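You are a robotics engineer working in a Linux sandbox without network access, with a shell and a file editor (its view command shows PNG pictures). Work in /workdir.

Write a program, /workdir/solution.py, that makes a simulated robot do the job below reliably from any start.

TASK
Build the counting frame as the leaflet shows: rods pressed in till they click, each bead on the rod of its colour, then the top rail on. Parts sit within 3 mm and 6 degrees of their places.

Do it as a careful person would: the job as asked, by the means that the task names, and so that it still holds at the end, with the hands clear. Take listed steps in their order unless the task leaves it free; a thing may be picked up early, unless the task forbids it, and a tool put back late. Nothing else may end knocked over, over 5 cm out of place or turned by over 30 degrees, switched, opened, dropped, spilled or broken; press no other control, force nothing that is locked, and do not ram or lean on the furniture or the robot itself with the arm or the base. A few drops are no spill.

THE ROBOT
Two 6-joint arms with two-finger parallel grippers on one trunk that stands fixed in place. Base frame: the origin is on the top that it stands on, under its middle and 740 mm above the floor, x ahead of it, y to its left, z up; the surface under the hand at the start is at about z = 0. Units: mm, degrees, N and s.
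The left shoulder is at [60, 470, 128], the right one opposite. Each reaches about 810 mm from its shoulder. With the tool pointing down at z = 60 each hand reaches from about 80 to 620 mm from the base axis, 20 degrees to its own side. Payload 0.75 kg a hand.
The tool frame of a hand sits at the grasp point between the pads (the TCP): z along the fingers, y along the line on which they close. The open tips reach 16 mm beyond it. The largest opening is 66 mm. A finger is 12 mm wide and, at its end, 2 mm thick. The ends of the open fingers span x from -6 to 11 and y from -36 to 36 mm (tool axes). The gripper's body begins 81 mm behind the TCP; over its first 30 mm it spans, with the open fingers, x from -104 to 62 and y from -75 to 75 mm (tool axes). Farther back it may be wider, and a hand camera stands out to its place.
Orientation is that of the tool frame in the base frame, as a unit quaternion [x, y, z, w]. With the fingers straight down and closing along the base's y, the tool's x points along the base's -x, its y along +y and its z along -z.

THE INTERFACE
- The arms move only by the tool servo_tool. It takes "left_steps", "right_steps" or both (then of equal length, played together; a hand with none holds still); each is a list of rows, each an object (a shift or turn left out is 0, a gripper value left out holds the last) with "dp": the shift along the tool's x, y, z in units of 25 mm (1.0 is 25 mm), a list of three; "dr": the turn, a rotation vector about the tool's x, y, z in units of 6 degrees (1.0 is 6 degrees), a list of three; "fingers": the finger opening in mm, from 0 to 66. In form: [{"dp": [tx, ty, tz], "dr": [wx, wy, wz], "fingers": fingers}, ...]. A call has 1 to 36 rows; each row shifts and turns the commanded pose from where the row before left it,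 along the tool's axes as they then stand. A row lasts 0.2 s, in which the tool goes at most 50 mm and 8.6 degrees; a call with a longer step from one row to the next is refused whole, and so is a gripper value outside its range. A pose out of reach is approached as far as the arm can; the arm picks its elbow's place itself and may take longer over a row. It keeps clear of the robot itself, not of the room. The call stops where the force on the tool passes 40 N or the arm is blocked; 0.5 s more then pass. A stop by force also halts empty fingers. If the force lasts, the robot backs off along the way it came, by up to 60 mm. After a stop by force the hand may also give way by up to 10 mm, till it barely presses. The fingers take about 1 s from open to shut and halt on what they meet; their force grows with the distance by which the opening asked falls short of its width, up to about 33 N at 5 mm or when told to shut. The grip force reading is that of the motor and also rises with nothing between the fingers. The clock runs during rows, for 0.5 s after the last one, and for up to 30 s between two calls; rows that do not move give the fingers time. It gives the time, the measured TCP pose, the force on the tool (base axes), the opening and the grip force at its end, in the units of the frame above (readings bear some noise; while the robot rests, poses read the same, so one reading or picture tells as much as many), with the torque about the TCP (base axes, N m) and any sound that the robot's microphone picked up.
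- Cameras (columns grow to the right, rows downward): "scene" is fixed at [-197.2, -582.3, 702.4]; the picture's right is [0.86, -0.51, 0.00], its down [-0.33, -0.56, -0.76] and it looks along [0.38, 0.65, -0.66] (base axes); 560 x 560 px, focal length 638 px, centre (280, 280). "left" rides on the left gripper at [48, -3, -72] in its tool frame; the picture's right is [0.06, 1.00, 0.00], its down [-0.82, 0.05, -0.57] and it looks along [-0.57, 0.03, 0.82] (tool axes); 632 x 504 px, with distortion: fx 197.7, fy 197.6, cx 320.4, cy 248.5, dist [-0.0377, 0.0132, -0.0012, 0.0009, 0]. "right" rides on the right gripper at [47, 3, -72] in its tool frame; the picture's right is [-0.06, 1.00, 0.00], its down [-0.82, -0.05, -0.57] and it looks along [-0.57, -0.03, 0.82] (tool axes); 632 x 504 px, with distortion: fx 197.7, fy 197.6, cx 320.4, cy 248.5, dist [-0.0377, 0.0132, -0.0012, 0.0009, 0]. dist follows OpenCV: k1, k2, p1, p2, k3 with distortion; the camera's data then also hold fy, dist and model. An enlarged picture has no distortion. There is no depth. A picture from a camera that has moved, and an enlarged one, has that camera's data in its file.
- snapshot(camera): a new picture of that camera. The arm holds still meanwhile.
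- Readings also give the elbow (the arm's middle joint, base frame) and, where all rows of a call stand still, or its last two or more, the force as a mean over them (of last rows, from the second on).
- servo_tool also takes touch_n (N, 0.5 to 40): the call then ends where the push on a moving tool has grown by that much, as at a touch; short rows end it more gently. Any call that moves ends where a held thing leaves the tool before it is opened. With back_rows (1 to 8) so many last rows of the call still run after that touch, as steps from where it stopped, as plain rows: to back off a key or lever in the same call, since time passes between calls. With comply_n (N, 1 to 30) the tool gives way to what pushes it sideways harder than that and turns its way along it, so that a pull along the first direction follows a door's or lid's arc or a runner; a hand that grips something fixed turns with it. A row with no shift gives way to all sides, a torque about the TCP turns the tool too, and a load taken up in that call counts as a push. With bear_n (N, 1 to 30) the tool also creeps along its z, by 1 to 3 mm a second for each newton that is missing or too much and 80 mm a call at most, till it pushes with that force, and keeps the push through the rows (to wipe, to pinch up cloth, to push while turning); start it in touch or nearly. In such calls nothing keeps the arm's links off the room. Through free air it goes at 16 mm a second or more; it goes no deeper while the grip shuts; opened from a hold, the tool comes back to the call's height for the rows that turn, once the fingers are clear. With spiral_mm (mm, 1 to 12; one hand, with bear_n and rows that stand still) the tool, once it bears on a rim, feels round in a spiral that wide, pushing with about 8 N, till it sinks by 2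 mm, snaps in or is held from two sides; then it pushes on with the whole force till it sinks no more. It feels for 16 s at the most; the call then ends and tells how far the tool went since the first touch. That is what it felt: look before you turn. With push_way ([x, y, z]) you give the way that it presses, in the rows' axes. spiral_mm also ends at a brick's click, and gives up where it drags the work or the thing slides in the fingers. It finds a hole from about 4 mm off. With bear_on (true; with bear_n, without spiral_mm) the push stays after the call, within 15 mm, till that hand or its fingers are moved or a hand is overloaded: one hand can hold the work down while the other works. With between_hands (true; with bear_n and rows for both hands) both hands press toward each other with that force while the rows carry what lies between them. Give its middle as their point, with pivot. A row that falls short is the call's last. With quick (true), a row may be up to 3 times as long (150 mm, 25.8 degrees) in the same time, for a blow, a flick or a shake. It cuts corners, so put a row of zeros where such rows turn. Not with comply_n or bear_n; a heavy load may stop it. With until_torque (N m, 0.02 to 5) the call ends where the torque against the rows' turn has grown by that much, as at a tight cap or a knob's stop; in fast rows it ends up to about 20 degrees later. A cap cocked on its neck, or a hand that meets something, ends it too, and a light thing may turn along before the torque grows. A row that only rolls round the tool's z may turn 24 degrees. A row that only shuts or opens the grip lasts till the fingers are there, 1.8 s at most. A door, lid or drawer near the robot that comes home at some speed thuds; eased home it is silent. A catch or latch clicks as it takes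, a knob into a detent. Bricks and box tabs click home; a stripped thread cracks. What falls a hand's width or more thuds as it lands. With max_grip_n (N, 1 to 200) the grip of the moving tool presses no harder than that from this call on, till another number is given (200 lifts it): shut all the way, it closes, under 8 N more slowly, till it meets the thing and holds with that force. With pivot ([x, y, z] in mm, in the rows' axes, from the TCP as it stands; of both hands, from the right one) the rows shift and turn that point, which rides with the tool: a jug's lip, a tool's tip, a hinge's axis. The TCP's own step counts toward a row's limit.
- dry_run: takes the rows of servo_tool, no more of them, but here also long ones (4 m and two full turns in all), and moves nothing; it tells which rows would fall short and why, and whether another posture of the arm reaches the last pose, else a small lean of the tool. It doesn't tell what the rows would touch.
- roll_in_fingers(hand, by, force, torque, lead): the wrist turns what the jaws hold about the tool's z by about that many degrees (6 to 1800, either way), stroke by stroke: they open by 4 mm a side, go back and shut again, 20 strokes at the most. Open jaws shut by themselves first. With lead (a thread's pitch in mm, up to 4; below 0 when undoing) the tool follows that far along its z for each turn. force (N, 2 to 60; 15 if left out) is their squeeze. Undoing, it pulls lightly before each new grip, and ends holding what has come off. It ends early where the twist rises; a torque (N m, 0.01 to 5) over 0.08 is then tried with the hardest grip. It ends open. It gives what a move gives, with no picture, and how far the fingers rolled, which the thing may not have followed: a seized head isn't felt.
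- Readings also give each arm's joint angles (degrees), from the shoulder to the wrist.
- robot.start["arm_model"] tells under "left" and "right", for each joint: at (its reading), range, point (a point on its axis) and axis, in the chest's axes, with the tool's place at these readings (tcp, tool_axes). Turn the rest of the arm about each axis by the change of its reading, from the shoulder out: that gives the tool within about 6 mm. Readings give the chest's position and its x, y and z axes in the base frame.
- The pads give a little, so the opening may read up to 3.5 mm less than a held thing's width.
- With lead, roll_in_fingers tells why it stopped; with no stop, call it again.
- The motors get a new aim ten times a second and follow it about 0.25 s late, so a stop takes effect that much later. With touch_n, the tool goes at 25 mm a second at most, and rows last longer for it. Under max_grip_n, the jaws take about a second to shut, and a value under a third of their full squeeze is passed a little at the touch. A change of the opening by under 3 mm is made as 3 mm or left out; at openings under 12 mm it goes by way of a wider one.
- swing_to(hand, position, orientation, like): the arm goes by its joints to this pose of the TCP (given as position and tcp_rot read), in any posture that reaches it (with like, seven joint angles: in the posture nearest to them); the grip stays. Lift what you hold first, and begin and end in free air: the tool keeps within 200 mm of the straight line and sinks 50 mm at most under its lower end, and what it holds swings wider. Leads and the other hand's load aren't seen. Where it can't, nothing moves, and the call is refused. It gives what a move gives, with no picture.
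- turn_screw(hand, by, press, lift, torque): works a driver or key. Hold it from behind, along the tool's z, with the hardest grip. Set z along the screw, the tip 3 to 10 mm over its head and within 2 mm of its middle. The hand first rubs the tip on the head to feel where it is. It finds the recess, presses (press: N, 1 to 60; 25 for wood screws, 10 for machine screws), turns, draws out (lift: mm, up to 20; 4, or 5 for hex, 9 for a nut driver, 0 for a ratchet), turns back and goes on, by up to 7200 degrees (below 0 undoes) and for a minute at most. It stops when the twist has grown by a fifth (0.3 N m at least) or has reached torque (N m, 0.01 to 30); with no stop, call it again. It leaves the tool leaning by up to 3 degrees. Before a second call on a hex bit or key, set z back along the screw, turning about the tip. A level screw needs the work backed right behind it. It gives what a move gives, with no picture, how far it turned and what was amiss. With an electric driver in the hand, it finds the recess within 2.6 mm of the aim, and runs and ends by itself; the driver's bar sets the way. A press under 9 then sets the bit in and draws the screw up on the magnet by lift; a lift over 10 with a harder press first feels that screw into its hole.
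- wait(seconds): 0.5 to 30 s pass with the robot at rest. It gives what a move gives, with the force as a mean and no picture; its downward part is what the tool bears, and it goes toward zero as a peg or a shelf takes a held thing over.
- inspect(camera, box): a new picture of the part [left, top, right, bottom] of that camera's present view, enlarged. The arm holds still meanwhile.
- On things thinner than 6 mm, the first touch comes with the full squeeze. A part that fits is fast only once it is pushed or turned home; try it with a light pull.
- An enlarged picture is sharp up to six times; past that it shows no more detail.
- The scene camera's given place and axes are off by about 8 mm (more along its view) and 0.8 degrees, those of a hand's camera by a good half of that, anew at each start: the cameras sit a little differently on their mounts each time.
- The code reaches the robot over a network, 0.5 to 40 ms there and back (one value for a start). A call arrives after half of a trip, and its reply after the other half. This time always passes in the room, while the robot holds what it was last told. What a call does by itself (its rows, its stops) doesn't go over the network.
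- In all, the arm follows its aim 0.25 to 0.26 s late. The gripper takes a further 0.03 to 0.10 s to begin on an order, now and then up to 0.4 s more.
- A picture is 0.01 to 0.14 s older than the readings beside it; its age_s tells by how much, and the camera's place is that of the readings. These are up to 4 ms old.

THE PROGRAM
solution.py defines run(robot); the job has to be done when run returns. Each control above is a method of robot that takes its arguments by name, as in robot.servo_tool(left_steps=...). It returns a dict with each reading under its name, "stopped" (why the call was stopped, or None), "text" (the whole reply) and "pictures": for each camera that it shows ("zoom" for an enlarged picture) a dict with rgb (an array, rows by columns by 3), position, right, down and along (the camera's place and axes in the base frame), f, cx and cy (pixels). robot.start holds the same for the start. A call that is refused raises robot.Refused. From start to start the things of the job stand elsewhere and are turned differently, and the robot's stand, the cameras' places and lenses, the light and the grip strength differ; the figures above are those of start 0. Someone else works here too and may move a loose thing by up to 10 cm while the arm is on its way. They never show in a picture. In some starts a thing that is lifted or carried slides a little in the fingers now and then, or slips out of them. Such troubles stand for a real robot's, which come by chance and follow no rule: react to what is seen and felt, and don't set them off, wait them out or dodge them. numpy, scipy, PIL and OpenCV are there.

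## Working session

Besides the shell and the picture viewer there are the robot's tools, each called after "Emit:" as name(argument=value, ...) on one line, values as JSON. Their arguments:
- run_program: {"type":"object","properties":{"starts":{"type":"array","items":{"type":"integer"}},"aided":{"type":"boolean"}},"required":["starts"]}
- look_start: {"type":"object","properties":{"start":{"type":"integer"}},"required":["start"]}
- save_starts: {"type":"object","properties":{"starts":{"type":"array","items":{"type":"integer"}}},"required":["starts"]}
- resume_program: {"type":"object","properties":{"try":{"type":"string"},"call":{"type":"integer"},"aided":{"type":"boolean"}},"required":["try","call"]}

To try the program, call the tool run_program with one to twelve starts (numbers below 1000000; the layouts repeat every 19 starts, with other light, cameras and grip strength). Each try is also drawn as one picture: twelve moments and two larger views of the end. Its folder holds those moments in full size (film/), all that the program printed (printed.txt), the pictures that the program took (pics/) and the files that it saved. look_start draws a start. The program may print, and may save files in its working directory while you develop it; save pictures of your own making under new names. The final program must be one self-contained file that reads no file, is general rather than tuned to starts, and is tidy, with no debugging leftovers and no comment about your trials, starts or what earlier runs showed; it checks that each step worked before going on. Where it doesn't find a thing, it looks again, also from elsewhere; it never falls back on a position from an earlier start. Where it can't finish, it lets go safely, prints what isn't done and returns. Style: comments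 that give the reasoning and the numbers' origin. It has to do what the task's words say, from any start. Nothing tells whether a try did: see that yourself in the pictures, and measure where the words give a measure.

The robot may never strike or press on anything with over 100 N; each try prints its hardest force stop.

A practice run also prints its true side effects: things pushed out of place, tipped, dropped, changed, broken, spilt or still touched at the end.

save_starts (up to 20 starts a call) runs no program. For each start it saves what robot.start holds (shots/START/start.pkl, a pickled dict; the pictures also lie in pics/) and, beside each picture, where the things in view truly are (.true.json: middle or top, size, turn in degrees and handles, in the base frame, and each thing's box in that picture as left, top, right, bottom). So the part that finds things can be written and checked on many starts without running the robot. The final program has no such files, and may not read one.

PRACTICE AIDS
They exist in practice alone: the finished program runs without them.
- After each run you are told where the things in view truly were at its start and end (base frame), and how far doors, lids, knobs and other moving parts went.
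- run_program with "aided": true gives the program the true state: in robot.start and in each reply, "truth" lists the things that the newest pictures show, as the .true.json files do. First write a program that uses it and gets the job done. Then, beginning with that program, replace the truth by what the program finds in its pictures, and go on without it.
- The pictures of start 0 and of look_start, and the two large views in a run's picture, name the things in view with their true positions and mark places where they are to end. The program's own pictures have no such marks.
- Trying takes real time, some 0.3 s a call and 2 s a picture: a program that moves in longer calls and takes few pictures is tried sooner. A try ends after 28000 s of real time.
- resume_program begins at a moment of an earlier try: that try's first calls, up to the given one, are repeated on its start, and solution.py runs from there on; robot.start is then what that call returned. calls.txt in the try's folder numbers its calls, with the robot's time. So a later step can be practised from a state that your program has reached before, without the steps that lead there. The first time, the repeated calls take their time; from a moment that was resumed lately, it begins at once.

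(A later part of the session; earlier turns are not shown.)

View /workdir/v/a.png

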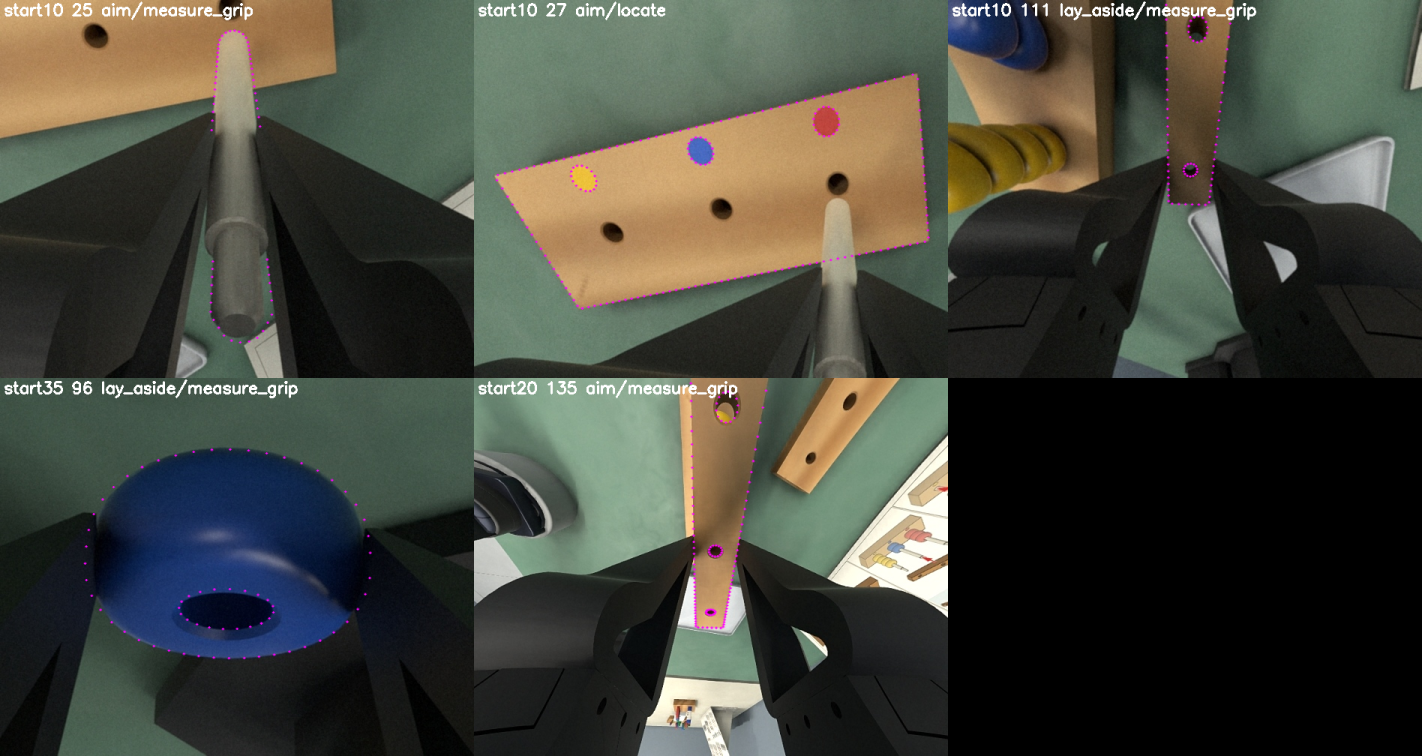

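```bash
cd /workdir && wc -l src/*.py && cat src/10_geom.py src/20_arm.py
```

```text
   91 src/10_geom.py
  260 src/20_arm.py
  214 src/30_vision.py
  165 src/40_parts.py
   79 src/45_find.py
   59 src/50_room.py
  166 src/60_hand.py
   84 src/70_calibrate.py
  102 src/75_plan.py
  321 src/80_job.py
 1541 total
import cv2
import numpy as np
from scipy.ndimage import gaussian_filter1d
from scipy.optimize import least_squares
from scipy.spatial.transform import Rotation

# ------------------------------------------------------------------ geometry
# Lengths are in mm and angles in degrees; a pose is a 4 x 4 matrix.

UP = np.array([0.0, 0.0, 1.0])


def pose(rot=None, pos=(0, 0, 0)):
    rot = np.eye(3) if rot is None else np.asarray(rot)
    pos = np.asarray(pos, float)
    out = np.zeros(np.broadcast_shapes(rot.shape[:-2], pos.shape[:-1]) + (4, 4))
    out[..., :3, :3], out[..., :3, 3], out[..., 3, 3] = rot, pos, 1
    return out


def inv(m):
    return np.linalg.inv(m)


def apply(m, points):
    return np.asarray(points, float) @ m[:3, :3].T + m[:3, 3]


def turn(vec):
    """Rotation matrix (or a stack of them) of a rotation vector."""
    return Rotation.from_rotvec(vec, degrees=True).as_matrix()


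def turn_of(rot):
    return Rotation.from_matrix(rot).as_rotvec(degrees=True)


def nudge(x):
    """Pose of a small shift x[:3] and turn x[3:]."""
    return pose(turn(x[3:]), x[:3])


def flat(x, y, yaw, z=0.0):
    """Pose of a thing that stands level."""
    return pose(turn(UP * yaw), (x, y, z))


def shifted(m, by):
    return pose(pos=by) @ m


def yaw_of(m):
    return np.degrees(np.arctan2(m[1, 0], m[0, 0]))


def unit(v):
    return v / (np.linalg.norm(v, axis=-1, keepdims=True) + 1e-12)


def wrap(angle):
    return (angle + 180) % 360 - 180


def angle_about(axis, u, v):
    """Signed turn about axis that takes u to v."""
    along = (u @ axis) * (v @ axis)
    return np.degrees(np.arctan2(np.cross(u, v) @ axis, np.sum(u * v, -1) - along))


def angle_between(u, v):
    return np.degrees(np.arccos(np.clip(np.sum(unit(u) * unit(v), -1), -1, 1)))


def downward(heading, lean=0.0):
    """Tool axes with the fingers down and the camera looking toward heading;
    with lean, the fingers point that far toward heading as well."""
    return turn(UP * heading) @ turn([0, -lean, 0]) @ np.diag([-1.0, 1.0, -1.0])


def between(a, b, step=25.0, swing=7.0):
    """Poses along the straight way from a (left out) to b."""
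    vec = turn_of(a[:3, :3].T @ b[:3, :3])
    way = b[:3, 3] - a[:3, 3]
    count = int(max(np.linalg.norm(way) / step, np.linalg.norm(vec) / swing)) + 1
    share = np.arange(1, count + 1)[:, None] / count
    return pose(a[:3, :3] @ turn(share * vec), a[:3, 3] + share * way)


class Trouble(Exception):
    """A step did not work; the caller may look again and retry."""


# ------------------------------------------------------------------ the arms

JOINTS = [0, 1, 3, 4, 5, 6]   # the third of the seven readings has no range
FINE = [0, 1, 4]              # waist, shoulder and wrist make the fine moves; the elbow has too much play
STIFFNESS = np.array([800, 4600, 4000, 1500, 1500, 200])   # N mm per degree, measured by pressing


class Chain:
    """Kinematics of one arm, from robot.start["arm_model"]."""

    def __init__(self, start, side):
        model = start["arm_model"][side]
        chest = pose(Rotation.from_matrix(np.array(start["chest axes"]).T).as_matrix(),
                     start["chest position"])
        self.at = np.array(model["at"])[JOINTS]
        self.limits = np.array(model["range"])[JOINTS]
        self.points = apply(chest, np.array(model["point"])[JOINTS])
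        self.axes = unit(np.array(model["axis"])[JOINTS] @ chest[:3, :3].T)
        self.home = chest @ pose(Rotation.from_matrix(np.array(model["tool_axes"]).T).as_matrix(),
                                 model["tcp"])
        self.shoulder = self.points[1]

    def spin(self, joint, angle):
        return turn(np.multiply.outer(angle - self.at[joint], self.axes[joint]))

    def forward(self, q):
        m = np.eye(4)
        for j, point in enumerate(self.points):
            rot = self.spin(j, np.asarray(q)[..., j])
            m = m @ pose(rot, point - rot @ point)
        return m @ self.home

    def forearm(self, q):
        """Points from the elbow to the wrist, for a stack of joint angles."""
        shoulder, elbow, wrist = self.points[[1, 2, 4]]
        upper = self.spin(0, q[:, 0]) @ self.spin(1, q[:, 1])
        along = upper @ self.spin(2, q[:, 2]) @ (wrist - elbow)
        return (shoulder + upper @ (elbow - shoulder))[:, None] + np.linspace(0, 1, 9)[:, None] * along[:, None]

    def inverse(self, tool):
        """Joint angles for a pose or a stack of poses, elbow up and wrist bent
        down as at the start. The three wrist axes meet in one point, so that
        point fixes the first three joints. Out of reach, the elbow comes out
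        straight, which in_range refuses."""
        tools = tool.reshape(-1, 4, 4)
        shoulder, elbow, wrist = self.points[[1, 2, 4]]
        upper, fore = np.linalg.norm(elbow - shoulder), np.linalg.norm(wrist - elbow)
        goal = (tools @ np.append(apply(inv(self.home), wrist), 1))[:, :3] - shoulder

        def inner_angle(span):
            return np.degrees(np.arccos(np.clip(
                (upper ** 2 + fore ** 2 - span ** 2) / (2 * upper * fore), -1, 1)))

        q = np.tile(self.at, (len(tools), 1))
        q[:, 0] += angle_about(self.axes[0], wrist - shoulder, goal)
        q[:, 2] += inner_angle(np.linalg.norm(wrist - shoulder)) - inner_angle(np.linalg.norm(goal, axis=1))
        folded = elbow - shoulder + self.spin(2, q[:, 2]) @ (wrist - elbow)
        q[:, 1] += angle_about(self.axes[1], folded, np.einsum("nji,nj->ni", self.spin(0, q[:, 0]), goal))
        arm = self.spin(0, q[:, 0]) @ self.spin(1, q[:, 1]) @ self.spin(2, q[:, 2])
        rest = arm.transpose(0, 2, 1) @ tools[:, :3, :3]
        home_x, _, home_z = self.home[:3, :3].T
        q[:, 3] += angle_about(self.axes[3], home_z, rest[:, :, 2])
        q[:, 4] += angle_between(wrist - elbow, rest[:, :, 2]) - angle_between(wrist - elbow, home_z)
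        rest = (self.spin(3, q[:, 3]) @ self.spin(4, q[:, 4])).transpose(0, 2, 1) @ rest
        q[:, 5] += angle_about(self.axes[5], home_x, rest[:, :, 0])
        return wrap(q).reshape(tool.shape[:-2] + (6,))

    def in_range(self, q, spare=0):
        """The joints keep 3 degrees, their play, from their ends, and elbow and
        wrist stay bent, away from their singular postures. Plans keep some degrees spare."""
        inside = np.all((q > self.limits[:, 0] + 3 + spare) & (q < self.limits[:, 1] - 3 - spare), -1)
        return inside & (q[..., 2] > 18 + 1.5 * spare) & (q[..., 4] > 10 + 2 * spare)

    def jacobian(self, q, point=(0, 0, 0)):
        """Shift of a point of the tool and turn of the tool per degree of each joint."""
        now, moved = self.forward(q), self.forward(q + 0.01 * np.eye(6))
        shift = (moved @ np.append(point, 1))[:, :3] - apply(now, point)
        return np.hstack([shift, turn_of(moved[:, :3, :3] @ now[:3, :3].T)]).T / 0.01


class Arm:
    """One arm: its readings, its true pose, and moves that allow for its play."""

    def __init__(self, robot, side):
        self.robot, self.side = robot, side
        self.sign = 1 if side == "left" else -1
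        self.chain = Chain(robot.start, side)
        self.zero = np.zeros(6)       # true minus read joint angles, set by calibrate
        self.stand = np.eye(4)        # how far the arm's foot is from its drawn place, likewise
        self.clicked = False          # set by any click that is heard
        self.pressing = 0.0           # the force that the last lowering ended with
        self.read(robot.start)
        camera = robot.start["pictures"][side]
        axes = Rotation.from_matrix(np.array([camera[k] for k in ("right", "down", "along")]).T)
        self.mount = inv(self.chain.home) @ pose(axes.as_matrix(), camera["position"])
        self.command, self.in_step = self.q.copy(), False

    def read(self, reply):
        """Joint readings come in steps of 0.1 degrees, which is 0.9 mm at the
        hand; the TCP reading (0.1 mm) refines them."""
        self.reply = reply
        q = np.array(reply[self.side + "_joint angles"])[JOINTS]
        now = self.chain.forward(q)
        rot = Rotation.from_quat(reply[self.side + "_tcp_rot"]).as_matrix()
        miss = np.r_[reply[self.side + "_position"] - now[:3, 3], turn_of(rot @ now[:3, :3].T)]
        weight = 1 / np.array([0.1, 0.1, 0.1, 0.05, 0.05, 0.05])
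        system = np.vstack([self.chain.jacobian(q) * weight[:, None], np.eye(6) / 0.04])
        self.q = q + np.linalg.lstsq(system, np.r_[miss * weight, np.zeros(6)], rcond=None)[0]
        self.width = reply[self.side + "_width"]
        self.force = np.array(reply[self.side + "_contact_force"])
        self.clicked |= any(sound in line for line in reply.get("text", "").splitlines()
                            for sound in ("snap", "click") if line.startswith("heard"))

    def tool_at(self, q):
        return self.stand @ self.chain.forward(q + self.zero)

    @property
    def tool(self):
        return self.tool_at(self.q)

    def joints_for(self, tool):
        return self.chain.inverse(inv(self.stand) @ tool) - self.zero

    def reaches(self, tool):
        return self.chain.in_range(self.joints_for(tool), 4)

    def rows(self, commands, step=45, swing=8.4):
        """Joint commands as rows, one row each unless it would be too long."""
        last, rows = self.chain.forward(self.command), []
        for goal in self.chain.forward(np.array(commands)):
            for nxt in between(last, goal, step, swing):
                change = inv(last) @ nxt
                rows.append({"dp": (change[:3, 3] / 25).tolist(),
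                             "dr": (turn_of(change[:3, :3]) / 6).tolist()})
                last = nxt
        return rows

    def allows(self, path):
        """Whether the robot, which keeps clear of its own body, would go through these joint angles."""
        chosen = np.unique(np.linspace(0, len(path) - 1, 30).round().astype(int))
        rows = self.rows(path[chosen], step=1000, swing=180)
        return "short" not in self.robot.dry_run(**{self.side + "_steps": rows})["text"]

    def send(self, commands, fingers=None, rest=0, **options):
        """Play joint commands. Gives whether they were played to their end."""
        rows = self.rows(commands)
        if fingers is not None:
            rows[0]["fingers"] = float(fingers)
        rows += [{}] * rest
        for first in range(0, len(rows), 36):
            reply = self.robot.servo_tool(**{self.side + "_steps": rows[first:first + 36]}, **options)
            self.read(reply)
            if reply["stopped"] or "out of reach" in reply["text"]:
                # The robot has put its command back to about where the tool is.
                self.command, self.in_step = self.q.copy(), False
                return False
        self.command = np.array(commands[-1])
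        return True

    def lag(self, q):
        """How far friction keeps each joint behind its command while its angle
        falls (row 0) or grows (row 1). The shoulder also sags, the more the
        farther out the elbow and the hand are."""
        shoulder, elbow = self.chain.points[1:3]
        outward = self.chain.spin(0, q[0]) @ np.cross(self.chain.axes[1], UP)
        upper = self.chain.spin(0, q[0]) @ self.chain.spin(1, q[1]) @ (elbow - shoulder)
        load = (0.85 * upper + 1.3 * (self.chain.forward(q)[:3, 3] - shoulder)) @ outward / 100
        return np.array([[-0.15, -0.6 - 0.22 * load, -0.72, -0.17, -0.2, -0.15],
                         [0.15, 0.4 - 0.085 * load, -0.03, 0.1, 0.2, 0.15]])

    def get_in_step(self):
        """Rows are relative to a command that is never read out, and its tally
        here drifts; swing_to sets it outright. Midway in the play, nothing moves."""
        self.command = self.q + self.lag(self.q).mean(0)
        goal = self.chain.forward(self.command)
        self.read(self.robot.swing_to(hand=self.side, position=goal[:3, 3].tolist(),
                                      orientation=Rotation.from_matrix(goal[:3, :3]).as_quat().tolist()))
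        self.in_step = True

    def follow(self, path, **options):
        """Go through joint angles, each joint commanded ahead by its lag. A
        joint that is already in place keeps its command and so stays put."""
        reached, command, commands = self.q, self.command, []
        for q in path:
            moves = np.abs(q - reached) > 0.06
            command = np.where(moves, q + np.where(q > reached, *self.lag(q)[::-1]), command)
            reached = np.where(moves, q, reached)
            commands.append(command)
        return self.send(commands, **options)

    def trim(self, goal, point=(0, 0, 0), within=0.5, high=1.2):
        """Bring a point of the tool to where the goal pose puts it. A joint that
        slips comes to rest about a mm off at random, so waist (sideways), shoulder
        (height) and wrist (in and out) are each asked again only while they are off."""
        for n in range(16):
            miss = apply(goal, point) - apply(self.tool, point)
            levers = self.chain.jacobian(self.q + self.zero, point)[:3, FINE]
            change = np.linalg.solve(levers, miss)
            # The shoulder's share is let be while the height is good, so the others make up for it.
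            if abs(miss[2]) < high:
                change = np.insert(np.linalg.solve(levers[:2, [0, 2]], miss[:2]), 1, 0)
            off = np.abs(change) * np.linalg.norm(levers, axis=0) > within * (1 + n / 16)
            if not off.any():
                return True
            way = np.sign(change)
            asked = self.q[FINE] + change + np.where(way > 0, *self.lag(self.q)[::-1, FINE])
            # One that hasn't answered yet is asked a little harder.
            asked = way * np.maximum(way * asked, way * self.command[FINE] + 0.07)
            command = self.q + self.lag(self.q).mean(0)   # midway in their play, the others don't creep
            command[FINE] = np.where(off, asked, command[FINE])
            if not self.send([command]):
                break
        return False

    def lifted(self, goal, point, height):
        """The pose from which lower() arrives at the goal: a point of the tool
        straight above its place there, the elbow already as it will be."""
        q = self.joints_for(goal)
        for _ in range(3):
            miss = apply(goal, point) + UP * height - apply(self.tool_at(q), point)
            q[FINE] += np.linalg.solve(self.chain.jacobian(q + self.zero, point)[:3, FINE], miss)
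        return self.tool_at(q)

    def lower(self, goal, point, force, short=0.0):
        """Lower a point of the tool in short steps to where the goal pose puts it
        (or that far short of it), but end at a click or when it presses with this force.
        Gives the height that is lacking.

        The force reading carries too much friction to tell a light touch; how far
        the shoulder stays behind tells it better. The other joints are commanded
        ahead by what that force bends them, so that the push is straight."""
        target, asked, self.pressing = apply(goal, point) + UP * short, self.q[1], 0.0
        for _ in range(40):
            miss = target - apply(self.tool, point)
            if miss[2] > -0.7 or self.clicked or self.pressing > force:
                break
            levers = self.chain.jacobian(self.q + self.zero, point)[:3]
            bend = -levers[2] * np.degrees(1) / STIFFNESS   # degrees per N
            step = max(0.3, 3 * bend[1])
            miss[2] = max(miss[2], step * levers[2, 1])
            change = np.zeros(6)
            change[FINE] = np.linalg.solve(levers[:, FINE], miss)
            lag = self.lag(self.q)
            off = np.abs(change) * np.linalg.norm(levers, axis=0) > 0.7
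            command = self.q + np.where(off, change + np.where(change > 0, *lag[::-1]), lag.mean(0))
            command += max(0.0, self.pressing) * bend
            asked += step
            command[1] = asked + lag[1, 1]
            went = self.send([command])
            self.pressing = (asked - self.q[1]) / bend[1] if went else np.inf
        return (apply(self.tool, point) - target)[2]

    def relax(self):
        """Stop pressing, without moving."""
        self.send([self.q + self.lag(self.q).mean(0)])

    def grip(self, opening, rest=1, **options):
        return self.send([self.command], fingers=opening, rest=rest, **options)
```

```bash
cd /workdir && cat src/30_vision.py src/40_parts.py
```

```text
# -------------------------------------------------------------------- vision

# Hue (degrees), least and most saturation, least brightness of what is looked
# for, after the picture is balanced so that the mat has the colour MAT_RGB.
MAT_RGB = np.array([0.40, 0.50, 0.425])
COLOURS = {"mat": (85, 175, 0.10, 0.55, 0.2), "wood": (16, 40, 0.36, 0.76, 0.16),
           "red": (-15, 14, 0.55, 1.0, 0.25), "blue": (200, 250, 0.50, 1.0, 0.22),
           "yellow": (41, 62, 0.62, 1.0, 0.30), "paper": (0, 360, 0.0, 0.20, 0.62),
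           "grey": (0, 360, 0.0, 0.09, 0.3)}


def white_balance(rgb):
    """Channel gains that give the mat, the only green thing, its usual colour."""
    rgb = cv2.blur(rgb.astype(np.float32) / 255, (5, 5))
    hue, saturation, value = cv2.split(cv2.cvtColor(rgb, cv2.COLOR_RGB2HSV))
    green = (hue > 85) & (hue < 175) & (saturation > 0.1) & (value > 0.15)
    return MAT_RGB / np.median(rgb[green], 0)


class Picture:
    """A picture together with the true pose of the camera that took it."""

    def __init__(self, data, camera, gains):
        self.camera = camera
        self.focal = np.array([data["f"], data.get("fy", data["f"])])
        self.centre = np.array([data["cx"], data["cy"]]) - 0.5   # pixel middles are whole numbers here
        self.lens = np.array(data.get("dist", np.zeros(5)))
        self.rgb = (data["rgb"] * gains / 255).astype(np.float32)
        self.size = np.array(self.rgb.shape[1::-1])
        self.clear = np.ones(self.rgb.shape[:2], np.uint8)   # 0 where a held part blocks the view
        self.light = self.rgb ** 2.2   # blur shifts an edge unless it is sought in linear light
        self.hsv = cv2.cvtColor(cv2.GaussianBlur(self.rgb, (0, 0), 0.8), cv2.COLOR_RGB2HSV)

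    def through_lens(self, x, y):
        k1, k2, p1, p2, k3 = self.lens
        r2 = x * x + y * y
        gain = 1 + r2 * (k1 + r2 * (k2 + r2 * k3))
        return np.stack([x * gain + 2 * p1 * x * y + p2 * (r2 + 2 * x * x),
                         y * gain + p1 * (r2 + 2 * y * y) + 2 * p2 * x * y], -1) * self.focal + self.centre

    def pixel(self, points):
        """Where points lie in the picture; what is behind the camera lands outside it."""
        p = apply(inv(self.camera), points)
        depth = np.maximum(p[..., 2], 0.4 * np.hypot(p[..., 0], p[..., 1]) + 1e-6)
        return self.through_lens(p[..., 0] / depth, p[..., 1] / depth)

    def on_level(self, pixels, z):
        """Where the lines of sight of pixels meet the height z."""
        ray = (pixels - self.centre) / self.focal
        for _ in range(8):
            ray += (pixels - self.through_lens(ray[..., 0], ray[..., 1])) / self.focal
        ray = np.insert(ray, 2, 1, -1) @ self.camera[:3, :3].T
        return self.camera[:3, 3] + ray * (z - self.camera[2, 3]) / np.minimum(ray[..., 2:], -1e-3)

    def blot_out(self, points):
        cv2.fillConvexPoly(self.clear, cv2.convexHull(self.pixel(points).astype(np.int32)), 0)

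    def shows(self, pixels):
        return np.all((pixels > 4) & (pixels < self.size - 5), -1) & (sample(self.clear, pixels[None])[0] > 0)

    def mask(self, colour):
        low, high, weak, strong, dark = COLOURS[colour]
        hue, saturation, value = cv2.split(self.hsv)
        return (((hue - low) % 360 <= high - low) & (saturation >= weak) & (saturation <= strong)
                & (value > dark) & (self.clear > 0))

    def share(self, colour, points):
        """Share of the points that show this colour."""
        if len(points) == 0:
            return 0.0
        return float(np.mean(sample(self.mask(colour).astype(np.float32), self.pixel(points)[None])))

    def edges(self, points, tangents, reach):
        """Seek the edge across each outline point, within reach (mm). Gives its
        pixel, the direction of the search and whether there is an edge."""
        middle = self.pixel(points)
        along = unit(self.pixel(points + 0.2 * tangents) - middle)
        across = along @ np.array([[0.0, 1.0], [-1.0, 0.0]])
        span = max(1.5, reach * self.scale(points))
        steps = np.arange(-span - 3, span + 3.01, 0.25)
        line = middle[:, None] + steps[:, None] * across[:, None]
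        profile = sum(sample(self.light, line + k * along[:, None]) for k in (-1.5, 0, 1.5)) / 3
        slope = np.linalg.norm(gaussian_filter1d(profile, 3.5, axis=1, order=1), axis=2)
        peaks = (slope >= np.roll(slope, 1, 1)) & (slope > np.roll(slope, -1, 1)) & (np.abs(steps) <= span)
        # The root keeps a strong edge nearby from outweighing a fair one in the right place.
        best = np.argmax(peaks * np.sqrt(slope) * np.exp(-0.7 * (steps / span) ** 2), 1)
        rows = np.arange(len(best))
        before, peak, after = (slope[rows, best + k] for k in (-1, 0, 1))
        offset = steps[best] + 0.125 * np.clip((before - after) / (before - 2 * peak + after - 1e-12), -1, 1)
        grain = 0.0002 + 0.007 * profile[rows, best].mean(1) ** 0.55   # twice the slope that grain makes
        found = peaks[rows, best] & (peak > grain) & self.shows(middle)
        return middle + offset[:, None] * across, across, found

    def scale(self, points):
        """Pixels per mm at these points."""
        return self.focal[0] / max(20.0, np.median(apply(inv(self.camera), points)[:, 2]))


def sample(image, pixels):
    return cv2.remap(image, pixels.astype(np.float32), None, cv2.INTER_LINEAR, borderMode=cv2.BORDER_CONSTANT)


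def ring(centre, radius, count=16):
    """Points and tangents of a level circle."""
    angle = np.arange(count) * 2 * np.pi / count
    out = np.stack([np.cos(angle), np.sin(angle), 0 * angle], 1)
    return np.asarray(centre, float) + radius * out, np.cross(UP, out)


def stroke(a, b, spacing=4.0):
    """Points and tangents of a straight edge."""
    a, b = np.asarray(a, float), np.asarray(b, float)
    count = max(2, int(np.linalg.norm(b - a) / spacing))
    return a + (np.arange(count)[:, None] + 0.5) / count * (b - a), np.tile(unit(b - a), (count, 1))


def silhouette(profile, eye, spacing):
    """Points and tangents of the outline of a convex turned body, seen from eye.
    profile lists its radii and heights."""
    cloud = np.vstack([ring((0, 0, z), radius, 72)[0] for radius, z in profile])
    sight = unit(cloud.mean(0) - eye)
    plane = np.linalg.svd(sight[None])[2][1:]
    rays = cloud - eye
    hull = cloud[cv2.convexHull((rays @ plane.T / (rays @ sight)[:, None] * 1000).astype(np.float32),
                                returnPoints=False)[:, 0]]
    hull = np.vstack([hull, hull[:1]])
    # Spread the points evenly as the eye sees them.
    way = np.r_[0, np.cumsum(np.linalg.norm(np.diff(hull @ plane.T, axis=0), axis=1))]
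    steps = np.arange(spacing / 2, way[-1] - 0.3, spacing)
    before, points, after = (np.stack([np.interp(steps + k, way, hull[:, i]) for i in range(3)], 1)
                             for k in (-0.3, 0, 0.3))
    return points, unit(after - before)


def joined(parts):
    return tuple(np.vstack(column) for column in zip(*parts))


class Fit:
    """Pose of a thing, found by laying its outline on the edges in a picture.

    outline(eye) gives points and tangents in the thing's own frame. slack says
    how far it may be shifted and turned (about pivot) from the guess; reach,
    how far the first edges are sought."""

    def __init__(self, picture, outline, guess, slack, reach=4.0, pivot=(0, 0, 0)):
        x, slack, pivot = np.zeros(6), np.asarray(slack, float), pose(pos=pivot)
        self.pose, self.support, self.doubt = guess, 0.0, slack

        def moved(x):
            return guess @ pivot @ nudge(x) @ inv(pivot)

        for span in (reach, reach, reach / 2, reach / 4, 0.6):
            points, tangents = outline(apply(inv(self.pose), picture.camera[:3, 3]))
            placed = apply(self.pose, points)
            seen, across, found = picture.edges(placed, tangents @ self.pose[:3, :3].T, span)
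            if found.sum() < 8:
                return
            noise = max(0.4, span * picture.scale(placed) / 4)
            # Neighbouring points err alike, so that all of them count as about 25.
            weight = np.sqrt(min(1.0, 25 / found.sum()))

            def misses(x):
                off = picture.pixel(apply(moved(x), points[found])) - seen[found]
                return np.sum(off * across[found], 1) / noise

            def cost(x):
                miss = misses(x)
                return np.r_[weight * np.sign(miss) * np.sqrt(np.log1p(miss ** 2)), x / slack]

            result = least_squares(cost, x, x_scale=slack, max_nfev=15)
            x = result.x
            self.pose = moved(x)
        self.hits = np.zeros(len(points), bool)
        self.hits[found] = np.abs(misses(x)) < 2
        self.support = self.hits.mean()
        self.doubt = np.sqrt(np.diag(np.linalg.inv(result.jac.T @ result.jac)))


GRID = 2.0   # mm per cell of the maps below


def ground_map(pictures, colour, heights, middle, span):
    """Map of the table around middle: 1 where a thing of that colour stands,
    -1 on the mat, 0 where that isn't seen. A place belongs to a block only if
    the block shows at both its foot's and its top's height, which takes the
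    side faces out."""
    steps = np.arange(-span, span + 1, GRID)
    places = np.stack(np.meshgrid(middle[0] + steps, middle[1] + steps), -1)
    votes = []
    for picture in pictures:
        signs = picture.mask(colour).astype(np.float32) - picture.mask("mat")
        votes.append(np.min([sample(signs, picture.pixel(np.insert(places, 2, z, -1))) for z in heights], 0))
    return (np.sum(votes, 0) / np.maximum(1, np.sum(np.abs(votes), 0))).astype(np.float32), places


def best_rectangle(ground, places, length, width, yaws=range(0, 180, 3), open_side=False):
    """Score (1 at best) and pose of the rectangle that is fullest inside and
    has the most mat around it. With open_side, what lies on its +y side doesn't count."""
    half = np.hypot(length, width) / 2 // GRID + 8
    cells = np.insert(np.stack(np.meshgrid(*[np.arange(-half, half + 1) * GRID] * 2), -1), 2, 0, -1)
    best = (-1.0, None)
    for yaw in yaws:
        own = cells @ turn(UP * yaw)
        outside = np.maximum(np.abs(own[..., 0]) - length / 2, np.abs(own[..., 1]) - width / 2)
        rim = (outside > 0) & (outside < 12) & ~(open_side & (own[..., 1] > 0))
        full, around = (cv2.filter2D(ground, -1, (part / part.sum()).astype(np.float32),
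                                     borderType=cv2.BORDER_CONSTANT) for part in (outside <= 0, rim))
        score = 0.8 * np.minimum(full, -around) + 0.1 * (full - around)
        cell = np.unravel_index(score.argmax(), score.shape)
        if score[cell] > best[0]:
            best = (float(score[cell]), flat(*places[cell], yaw))
    return best

# ----------------------------------------------------------------- the parts
# Sizes are measured on the parts. A thing's own frame has its origin in the
# middle of its underside, z up and x along its length.

PITCH = 62.0                                 # between the holes of base and rail
ROD_COLOURS = ("red", "blue", "yellow")      # the dots along the base's x
BEADS = {"red": 3, "blue": 2, "yellow": 4}   # in the leaflet's order
PAD = 11.0                                   # the pads pinch about 5 mm behind the fingertips (z = 16)
LEVEL = (20, 20, 1.5, 0.4, 0.4, 8)           # slack of a thing that lies flat; z and tilt allow for the arm


class Shape:
    """What is the same for all parts of a kind. The fingers close along its y."""
    spins = np.arange(0, 360, 15)   # turns about z that leave it the same
    is_round = True
    clear = 40.0                    # this far above their grip, the fingers are free of it
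    offsets = (0,)                  # how far from its middle it can be held for mere carrying

    def grasp(self, lean, offset=0):
        """The tool's pose in the part's frame."""
        axes = downward(0, lean)
        return pose(axes, (offset, 0, self.grip_height) - PAD * axes[:, 2])

    def grasps(self, for_fitting):
        """Grasps with what speaks against them, the plainest first. A part that
        is only to be laid elsewhere can be held in more ways."""
        leans, offsets = (self.leans, (0,)) if for_fitting else (range(-50, 51, 10), self.offsets)
        return sorted(((0.4 * abs(lean) + 0.1 * abs(offset), self.grasp(lean, offset))
                       for lean in leans for offset in offsets), key=lambda entry: entry[0])

    def ways(self, place):
        """All poses in which it stands just as it does in this one."""
        return place @ pose(turn(np.outer(self.spins, UP)))

    @property
    def thickness(self):
        return self.size[1]

    @property
    def corners(self):
        return np.array([(x, y, z) for z in (1, 0) for x, y in ((-1, -1), (1, -1), (1, 1), (-1, 1))]
                        ) * self.size * [0.5, 0.5, 1]

    @property
    def cloud(self):
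        """Points all over its box."""
        lines = [np.linspace(low, high, 2 + int((high - low) / 12))
                 for low, high in zip(self.corners.min(0), self.corners.max(0))]
        return np.stack(np.meshgrid(*lines), -1).reshape(-1, 3)


class Board(Shape):
    """A wooden block with three holes in a row."""
    spins, is_round = np.array([0, 180]), False
    leans = (0, 10, -10, 20, -20, 30, -30, 40, -40)
    grip_height, opening, offsets = 7.0, 44.0, (0, 35, -35, 65, -65)

    def __init__(self, name, size, pitch, dots=False):
        self.name, self.size = name, np.array(size, float)
        self.holes = np.array([[k * pitch, 0, size[2]] for k in (-1, 0, 1)])
        self.dots = self.holes - [0, 28, 0] if dots else []
        self.face = self.cloud[self.cloud[:, 2] == size[2]]

    def outline(self, eye):
        top = self.corners[:4]
        return joined([stroke(a, b) for a, b in zip(top, np.roll(top, -1, 0))]
                      + [ring(dot, 6) for dot in self.dots])

    def held_outline(self, eye):
        """The ends are at the picture's rim or in the fingers' shade, so the holes count too."""
        return joined([self.outline(eye)] + [ring(hole - UP, 4, 14) for hole in self.holes])

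    def seek(self, pictures, middle, span):
        ground = ground_map(pictures, "wood", (1, self.size[2] - 1), middle, span)
        return best_rectangle(*ground, *self.size[:2])

    def shows(self, picture, place, colour, inset=3):
        """Share of its top, as far as that is in the picture, that has this colour."""
        face = apply(place, self.face * (1 - 2 * inset / self.size * [1, 1, 0]))
        face = face[picture.shows(picture.pixel(face))]
        return picture.share(colour, face) if len(face) > 12 else 0.0

    def fit(self, picture, guess, slack=LEVEL, reach=6.0):
        """None if it isn't there. Its long edges would also fit if it had been
        slid along them, so its ends count too, and no mat may show on it."""
        fit = Fit(picture, self.outline, guess, slack, reach)
        crosswise = np.abs(self.outline(None)[1][:, 1]) > 0.7
        there = (fit.support > 0.25 and fit.hits[crosswise].sum() >= 5
                 and self.shows(picture, fit.pose, "mat") < 0.05 and self.shows(picture, fit.pose, "wood") > 0.2)
        return fit if there else None


class Rod(Shape):
    name, size = "rod", np.array([10.0, 10.0, 124.0])
    shoulder = 108.0      # above it is the pin, 7 mm thick, that takes the rail
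    sunk = 20.0           # how deep it sits in the base (21 in the block)
    grip_height = 82.0    # the fingertips stay well above the base, the palm above the pin
    opening, clear = 30.0, 68.0
    leans = (0, 10, 20, 30, 40, 50, -10, -20, -30, -40, -50)

    def outline(self, eye, hidden=(0, 0)):
        """hidden is a stretch of its length that can't be seen."""
        body = silhouette([(3.8, 0), (5, 2), (5, 107)], eye, 1.5)
        pin = silhouette([(3.5, 108), (3.5, 121.5), (2.3, 124)], eye, 1.0)
        points, tangents = joined([body, pin])
        z = points[:, 2]
        shown = ((z < 105) | (z > 112)) & ~((z >= hidden[0]) & (z < hidden[1]))
        return points[shown], tangents[shown]

    def held_outline(self, eye):
        return self.outline(eye, hidden=(self.grip_height - 10, 105))

    def fit(self, picture, guess, slack=(4, 4, 1, 2.5, 2.5, 0.01), reach=6.0):
        """Of a rod that stands in a hole."""
        fit = Fit(picture, lambda eye: self.outline(eye, hidden=(-1, 24)), guess, slack, reach, UP * self.sunk)
        return fit if fit.support > 0.5 else None


class PinHeldRod(Rod):
    """A rod that is taken by its pin, the fingertips just above its shoulder."""
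    thickness, grip_height, clear = 7.0, Rod.shoulder + 6.5, 36.0


class Bead(Shape):
    name, size = "bead", np.array([34.0, 34.0, 15.0])
    grip_height, opening = 7.5, 46.0
    leans = (0, 10, 20, 30)
    profile = [(10.8 + 6.2 * np.cos(angle), 7.5 + side * (1.3 + 6.2 * np.sin(angle)))
               for angle in np.linspace(0, np.pi / 2, 7) for side in (-1, 1)]

    def outline(self, eye):
        return joined([silhouette(self.profile, eye, 2.0), ring((0, 0, 13.6), 5.6, 20)])

    held_outline = outline

    def fit(self, picture, guess, slack=(6, 6, 2, 2, 2, 0.01), reach=4.0):
        fit = Fit(picture, self.outline, guess, slack, reach, UP * 7.5)
        return fit if fit.support > 0.5 else None

    def shows(self, picture, place, colour):
        return picture.share(colour, apply(place, ring((0, 0, 14), 11)[0]))

    def tops_stack(self, picture, seat):
        """The beads on a rod look much alike, so the outline has to fit better here than one bead lower."""
        here, below = (Fit(picture, self.outline, shifted(seat, -UP * drop), (0.8, 0.8, 0.8, 1, 1, 0.01), 1.5).support
                       for drop in (0, self.size[2]))
        return here > max(0.45, below + 0.05)


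BASE = Board("base", (210, 76, 28), PITCH, dots=True)
BLOCK = Board("rod block", (160, 55, 28), 50)
RAIL = Board("top rail", (170, 26, 14), PITCH)
ROD, PIN, BEAD = Rod(), PinHeldRod(), Bead()


class Part:
    """One thing. place is its pose in the room; held, its pose in the tool."""

    def __init__(self, shape, place, colour=None):
        self.shape, self.place, self.colour, self.held = shape, place, colour, None
        self.fast = False   # whether it has clicked home

    def __str__(self):
        return f"{self.colour} bead" if self.colour else self.shape.name
```

```bash
cd /workdir && cat src/45_find.py src/50_room.py
```

```text
# -------------------------------------------------------------- finding things

def levelled(fit, point, z=0.0):
    """The fitted pose without its tilt, kept the same at this point of the thing."""
    place = flat(0, 0, yaw_of(fit.pose), z)
    return shifted(place, (apply(fit.pose, point) - apply(place, point)) * [1, 1, 0])


def dots_seen(picture, base):
    """How many of the base's dots show their own colour."""
    return sum(picture.share(colour, ring(dot, 3, 8)[0])
               for colour, dot in zip(ROD_COLOURS, apply(base, BASE.dots)))


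def find_board(pictures, board, middle=(250, 30), span=480):
    """Pose of a board, or None. The base is turned the way that its dots say."""
    score, guess = board.seek(pictures, middle, span)
    if score < 0.4:
        return None
    if board is BASE:
        guess = max(board.ways(guess), key=lambda way: sum(dots_seen(picture, way) for picture in pictures))
    for along in (0, -10, 10, -20, 20, -30, 30):   # with something at one of its ends, the guess is off lengthwise
        fits = [fit for picture in pictures if (fit := board.fit(picture, guess @ flat(along, 0, 0)))]
        best = max(fits, key=lambda fit: fit.support - fit.doubt[:2].max(), default=None)
        if best and best.support > 0.5:
            return levelled(best, board.holes[1])
    return None


def find_beads(pictures, colour, boards):
    """Poses of the beads of one colour that lie on the mat, in the tray or on
    one of these boards. Their size tells them from the dots and labels on the
    base; their round outline, from the drawings on the leaflet."""
    fits = []
    for picture in pictures:
        _, labels, boxes, _ = cv2.connectedComponentsWithStats(picture.mask(colour).astype(np.uint8))
        for label in np.flatnonzero(boxes[1:, cv2.CC_STAT_AREA] > 40) + 1:
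            hull = cv2.convexHull(np.argwhere(labels == label)[:, ::-1].astype(np.float32))[:, 0]
            level = 3.0   # the tray's floor is at 4
            for board in boards:
                top = board.shape.size[2]
                spot = apply(inv(board.place), picture.on_level(hull, top + 7.5).mean(0))
                if np.all(np.abs(spot[:2]) < board.shape.size[:2] / 2):
                    level = top
            middle, sides, _ = cv2.minAreaRect(picture.on_level(hull, level + 7.5)[:, :2].astype(np.float32))
            if 20 < min(sides) and max(sides) < 46:
                fit = BEAD.fit(picture, flat(*middle, 0, level))
                if fit and fit.support > 0.6 and BEAD.shows(picture, fit.pose, colour) > 0.5:
                    fits.append(fit)
    places = []
    for fit in sorted(fits, key=lambda fit: fit.doubt[:2].max() - fit.support):
        if all(np.linalg.norm(fit.pose[:2, 3] - other[:2, 3]) > 25 for other in places):
            places.append(levelled(fit, UP * 7.5, fit.pose[2, 3]))
    return places


def rod_stands(pictures, hole):
    """A rod's foot is at least half as bright as the wood round it; an empty hole, a tenth (in blue)."""
    middle, around = ring(hole, 1.5)[0], ring(hole, 10)[0]
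    for picture in pictures:
        inside, outside = (np.median(sample(picture.rgb[..., 2], picture.pixel(points)[None]))
                           for points in (middle, around))
        if picture.share("wood", around) > 0.6 and inside < 0.3 * outside:
            return False
    return True


def find_tray(pictures):
    score, place = best_rectangle(*ground_map(pictures, "grey", (11,), (250, -30), 450), 190, 190, range(0, 90, 3))
    return place if score > 0.4 else None


def find_leaflet(pictures):
    """Pose of the middle of the leaflet's front edge, y pointing to its back. It
    faces the robot; the edge is where 420 mm of paper meet the mat."""
    score, place = best_rectangle(*ground_map(pictures, "paper", (0,), (450, 0), 430), 420, 24,
                                  range(-130, -49, 2), open_side=True)
    return place @ flat(0, -12, 0) if score > 0.3 else None

# ------------------------------------------------------------ what is in the way

def hand_points(opening):
    """Points on the surface of the gripper, in its tool frame. The fingers grow
    from 12 x 2 mm at their tips to 60 x 42 mm at the body."""
    points = []
    for z in np.arange(16, -81, -9.5):
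        half, thick = min(30, 6 + 0.34 * (16 - z)), 2 + 0.41 * (16 - z)
        points += [(x, side * (opening / 2 + out), z) for side in (-1, 1) for out in (0, thick / 2, thick)
                   for x in np.linspace(-half, half, 2 + int(half / 6))]
    points += [(x, y, -81) for x in np.linspace(-104, 62, 13) for y in np.linspace(-75, 75, 12)]
    points += [(x, y, -68) for x in (42, 52, 62) for y in (-12, 0, 12)]      # the camera
    points += [(x, y, z) for x in (-110, 0, 62) for y in (-50, 50) for z in (-130, -190)]
    return np.array(points, float)


class Room:
    """Everything that the arms must keep off: fixed boxes, and the parts where they are now."""

    def __init__(self):
        self.boxes, self.parts = {}, []
        self.put("mast foot", np.eye(4), (104, 104, 130), is_round=True)
        self.put("mast", flat(-130, 0, 0), (300, 70, 900))
        for y in (-470, 470):
            self.put(f"arm's plate {y}", flat(62, y, 0), (206, 206, 7), is_round=True)
            self.put(f"arm's turret {y}", flat(62, y, 0), (128, 128, 160), is_round=True)
            self.put(f"arm's case {y}", flat(-70, y, 0), (140, 104, 65))

    def put(self, name, place, size, is_round=False):
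        """place is the middle of the box's underside."""
        self.boxes[name] = (place, np.array(size, float), is_round)

    def put_tray(self, place):
        """Its rim: 190 mm square and 12 mm high."""
        for turns in range(4):
            self.put(f"tray rim {turns}", place @ flat(0, 0, 90 * turns) @ flat(0, 92, 0), (190, 7, 12))

    def put_leaflet(self, edge):
        """It stands like a tent, 265 mm high and 193 mm deep, with the wall right behind it."""
        self.put("leaflet", edge @ pose(turn([-20, 0, 0])) @ flat(0, 40, 0), (440, 80, 285))
        self.put("leaflet's back", edge @ flat(0, 140, 0), (440, 100, 268))
        self.put("wall", flat(edge[0, 3] + 250, 0, 0), (100, 2000, 1000))

    def gap(self, points, skip=None):
        """For each set of points, its least distance from all things (100 at most)."""
        gap = np.full(len(points), 100.0)
        middles = points.mean(1)
        radius = np.linalg.norm(points - middles[:, None], axis=2).max()
        lying = [(part.place, part.shape.size, part.shape.is_round)
                 for part in self.parts if part.held is None and part is not skip]
        for place, size, is_round in [*self.boxes.values(), *lying]:
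            to_box = inv(place @ pose(pos=UP * size[2] / 2))
            near = (np.abs(apply(to_box, middles)) - size / 2).max(1) < radius + gap
            own = np.abs(apply(to_box, points[near]))
            if is_round:
                own[..., :2] = np.linalg.norm(own[..., :2], axis=-1, keepdims=True)
            gap[near] = np.minimum(gap[near], (own - size / 2).max(2).min(1))
        return gap
```

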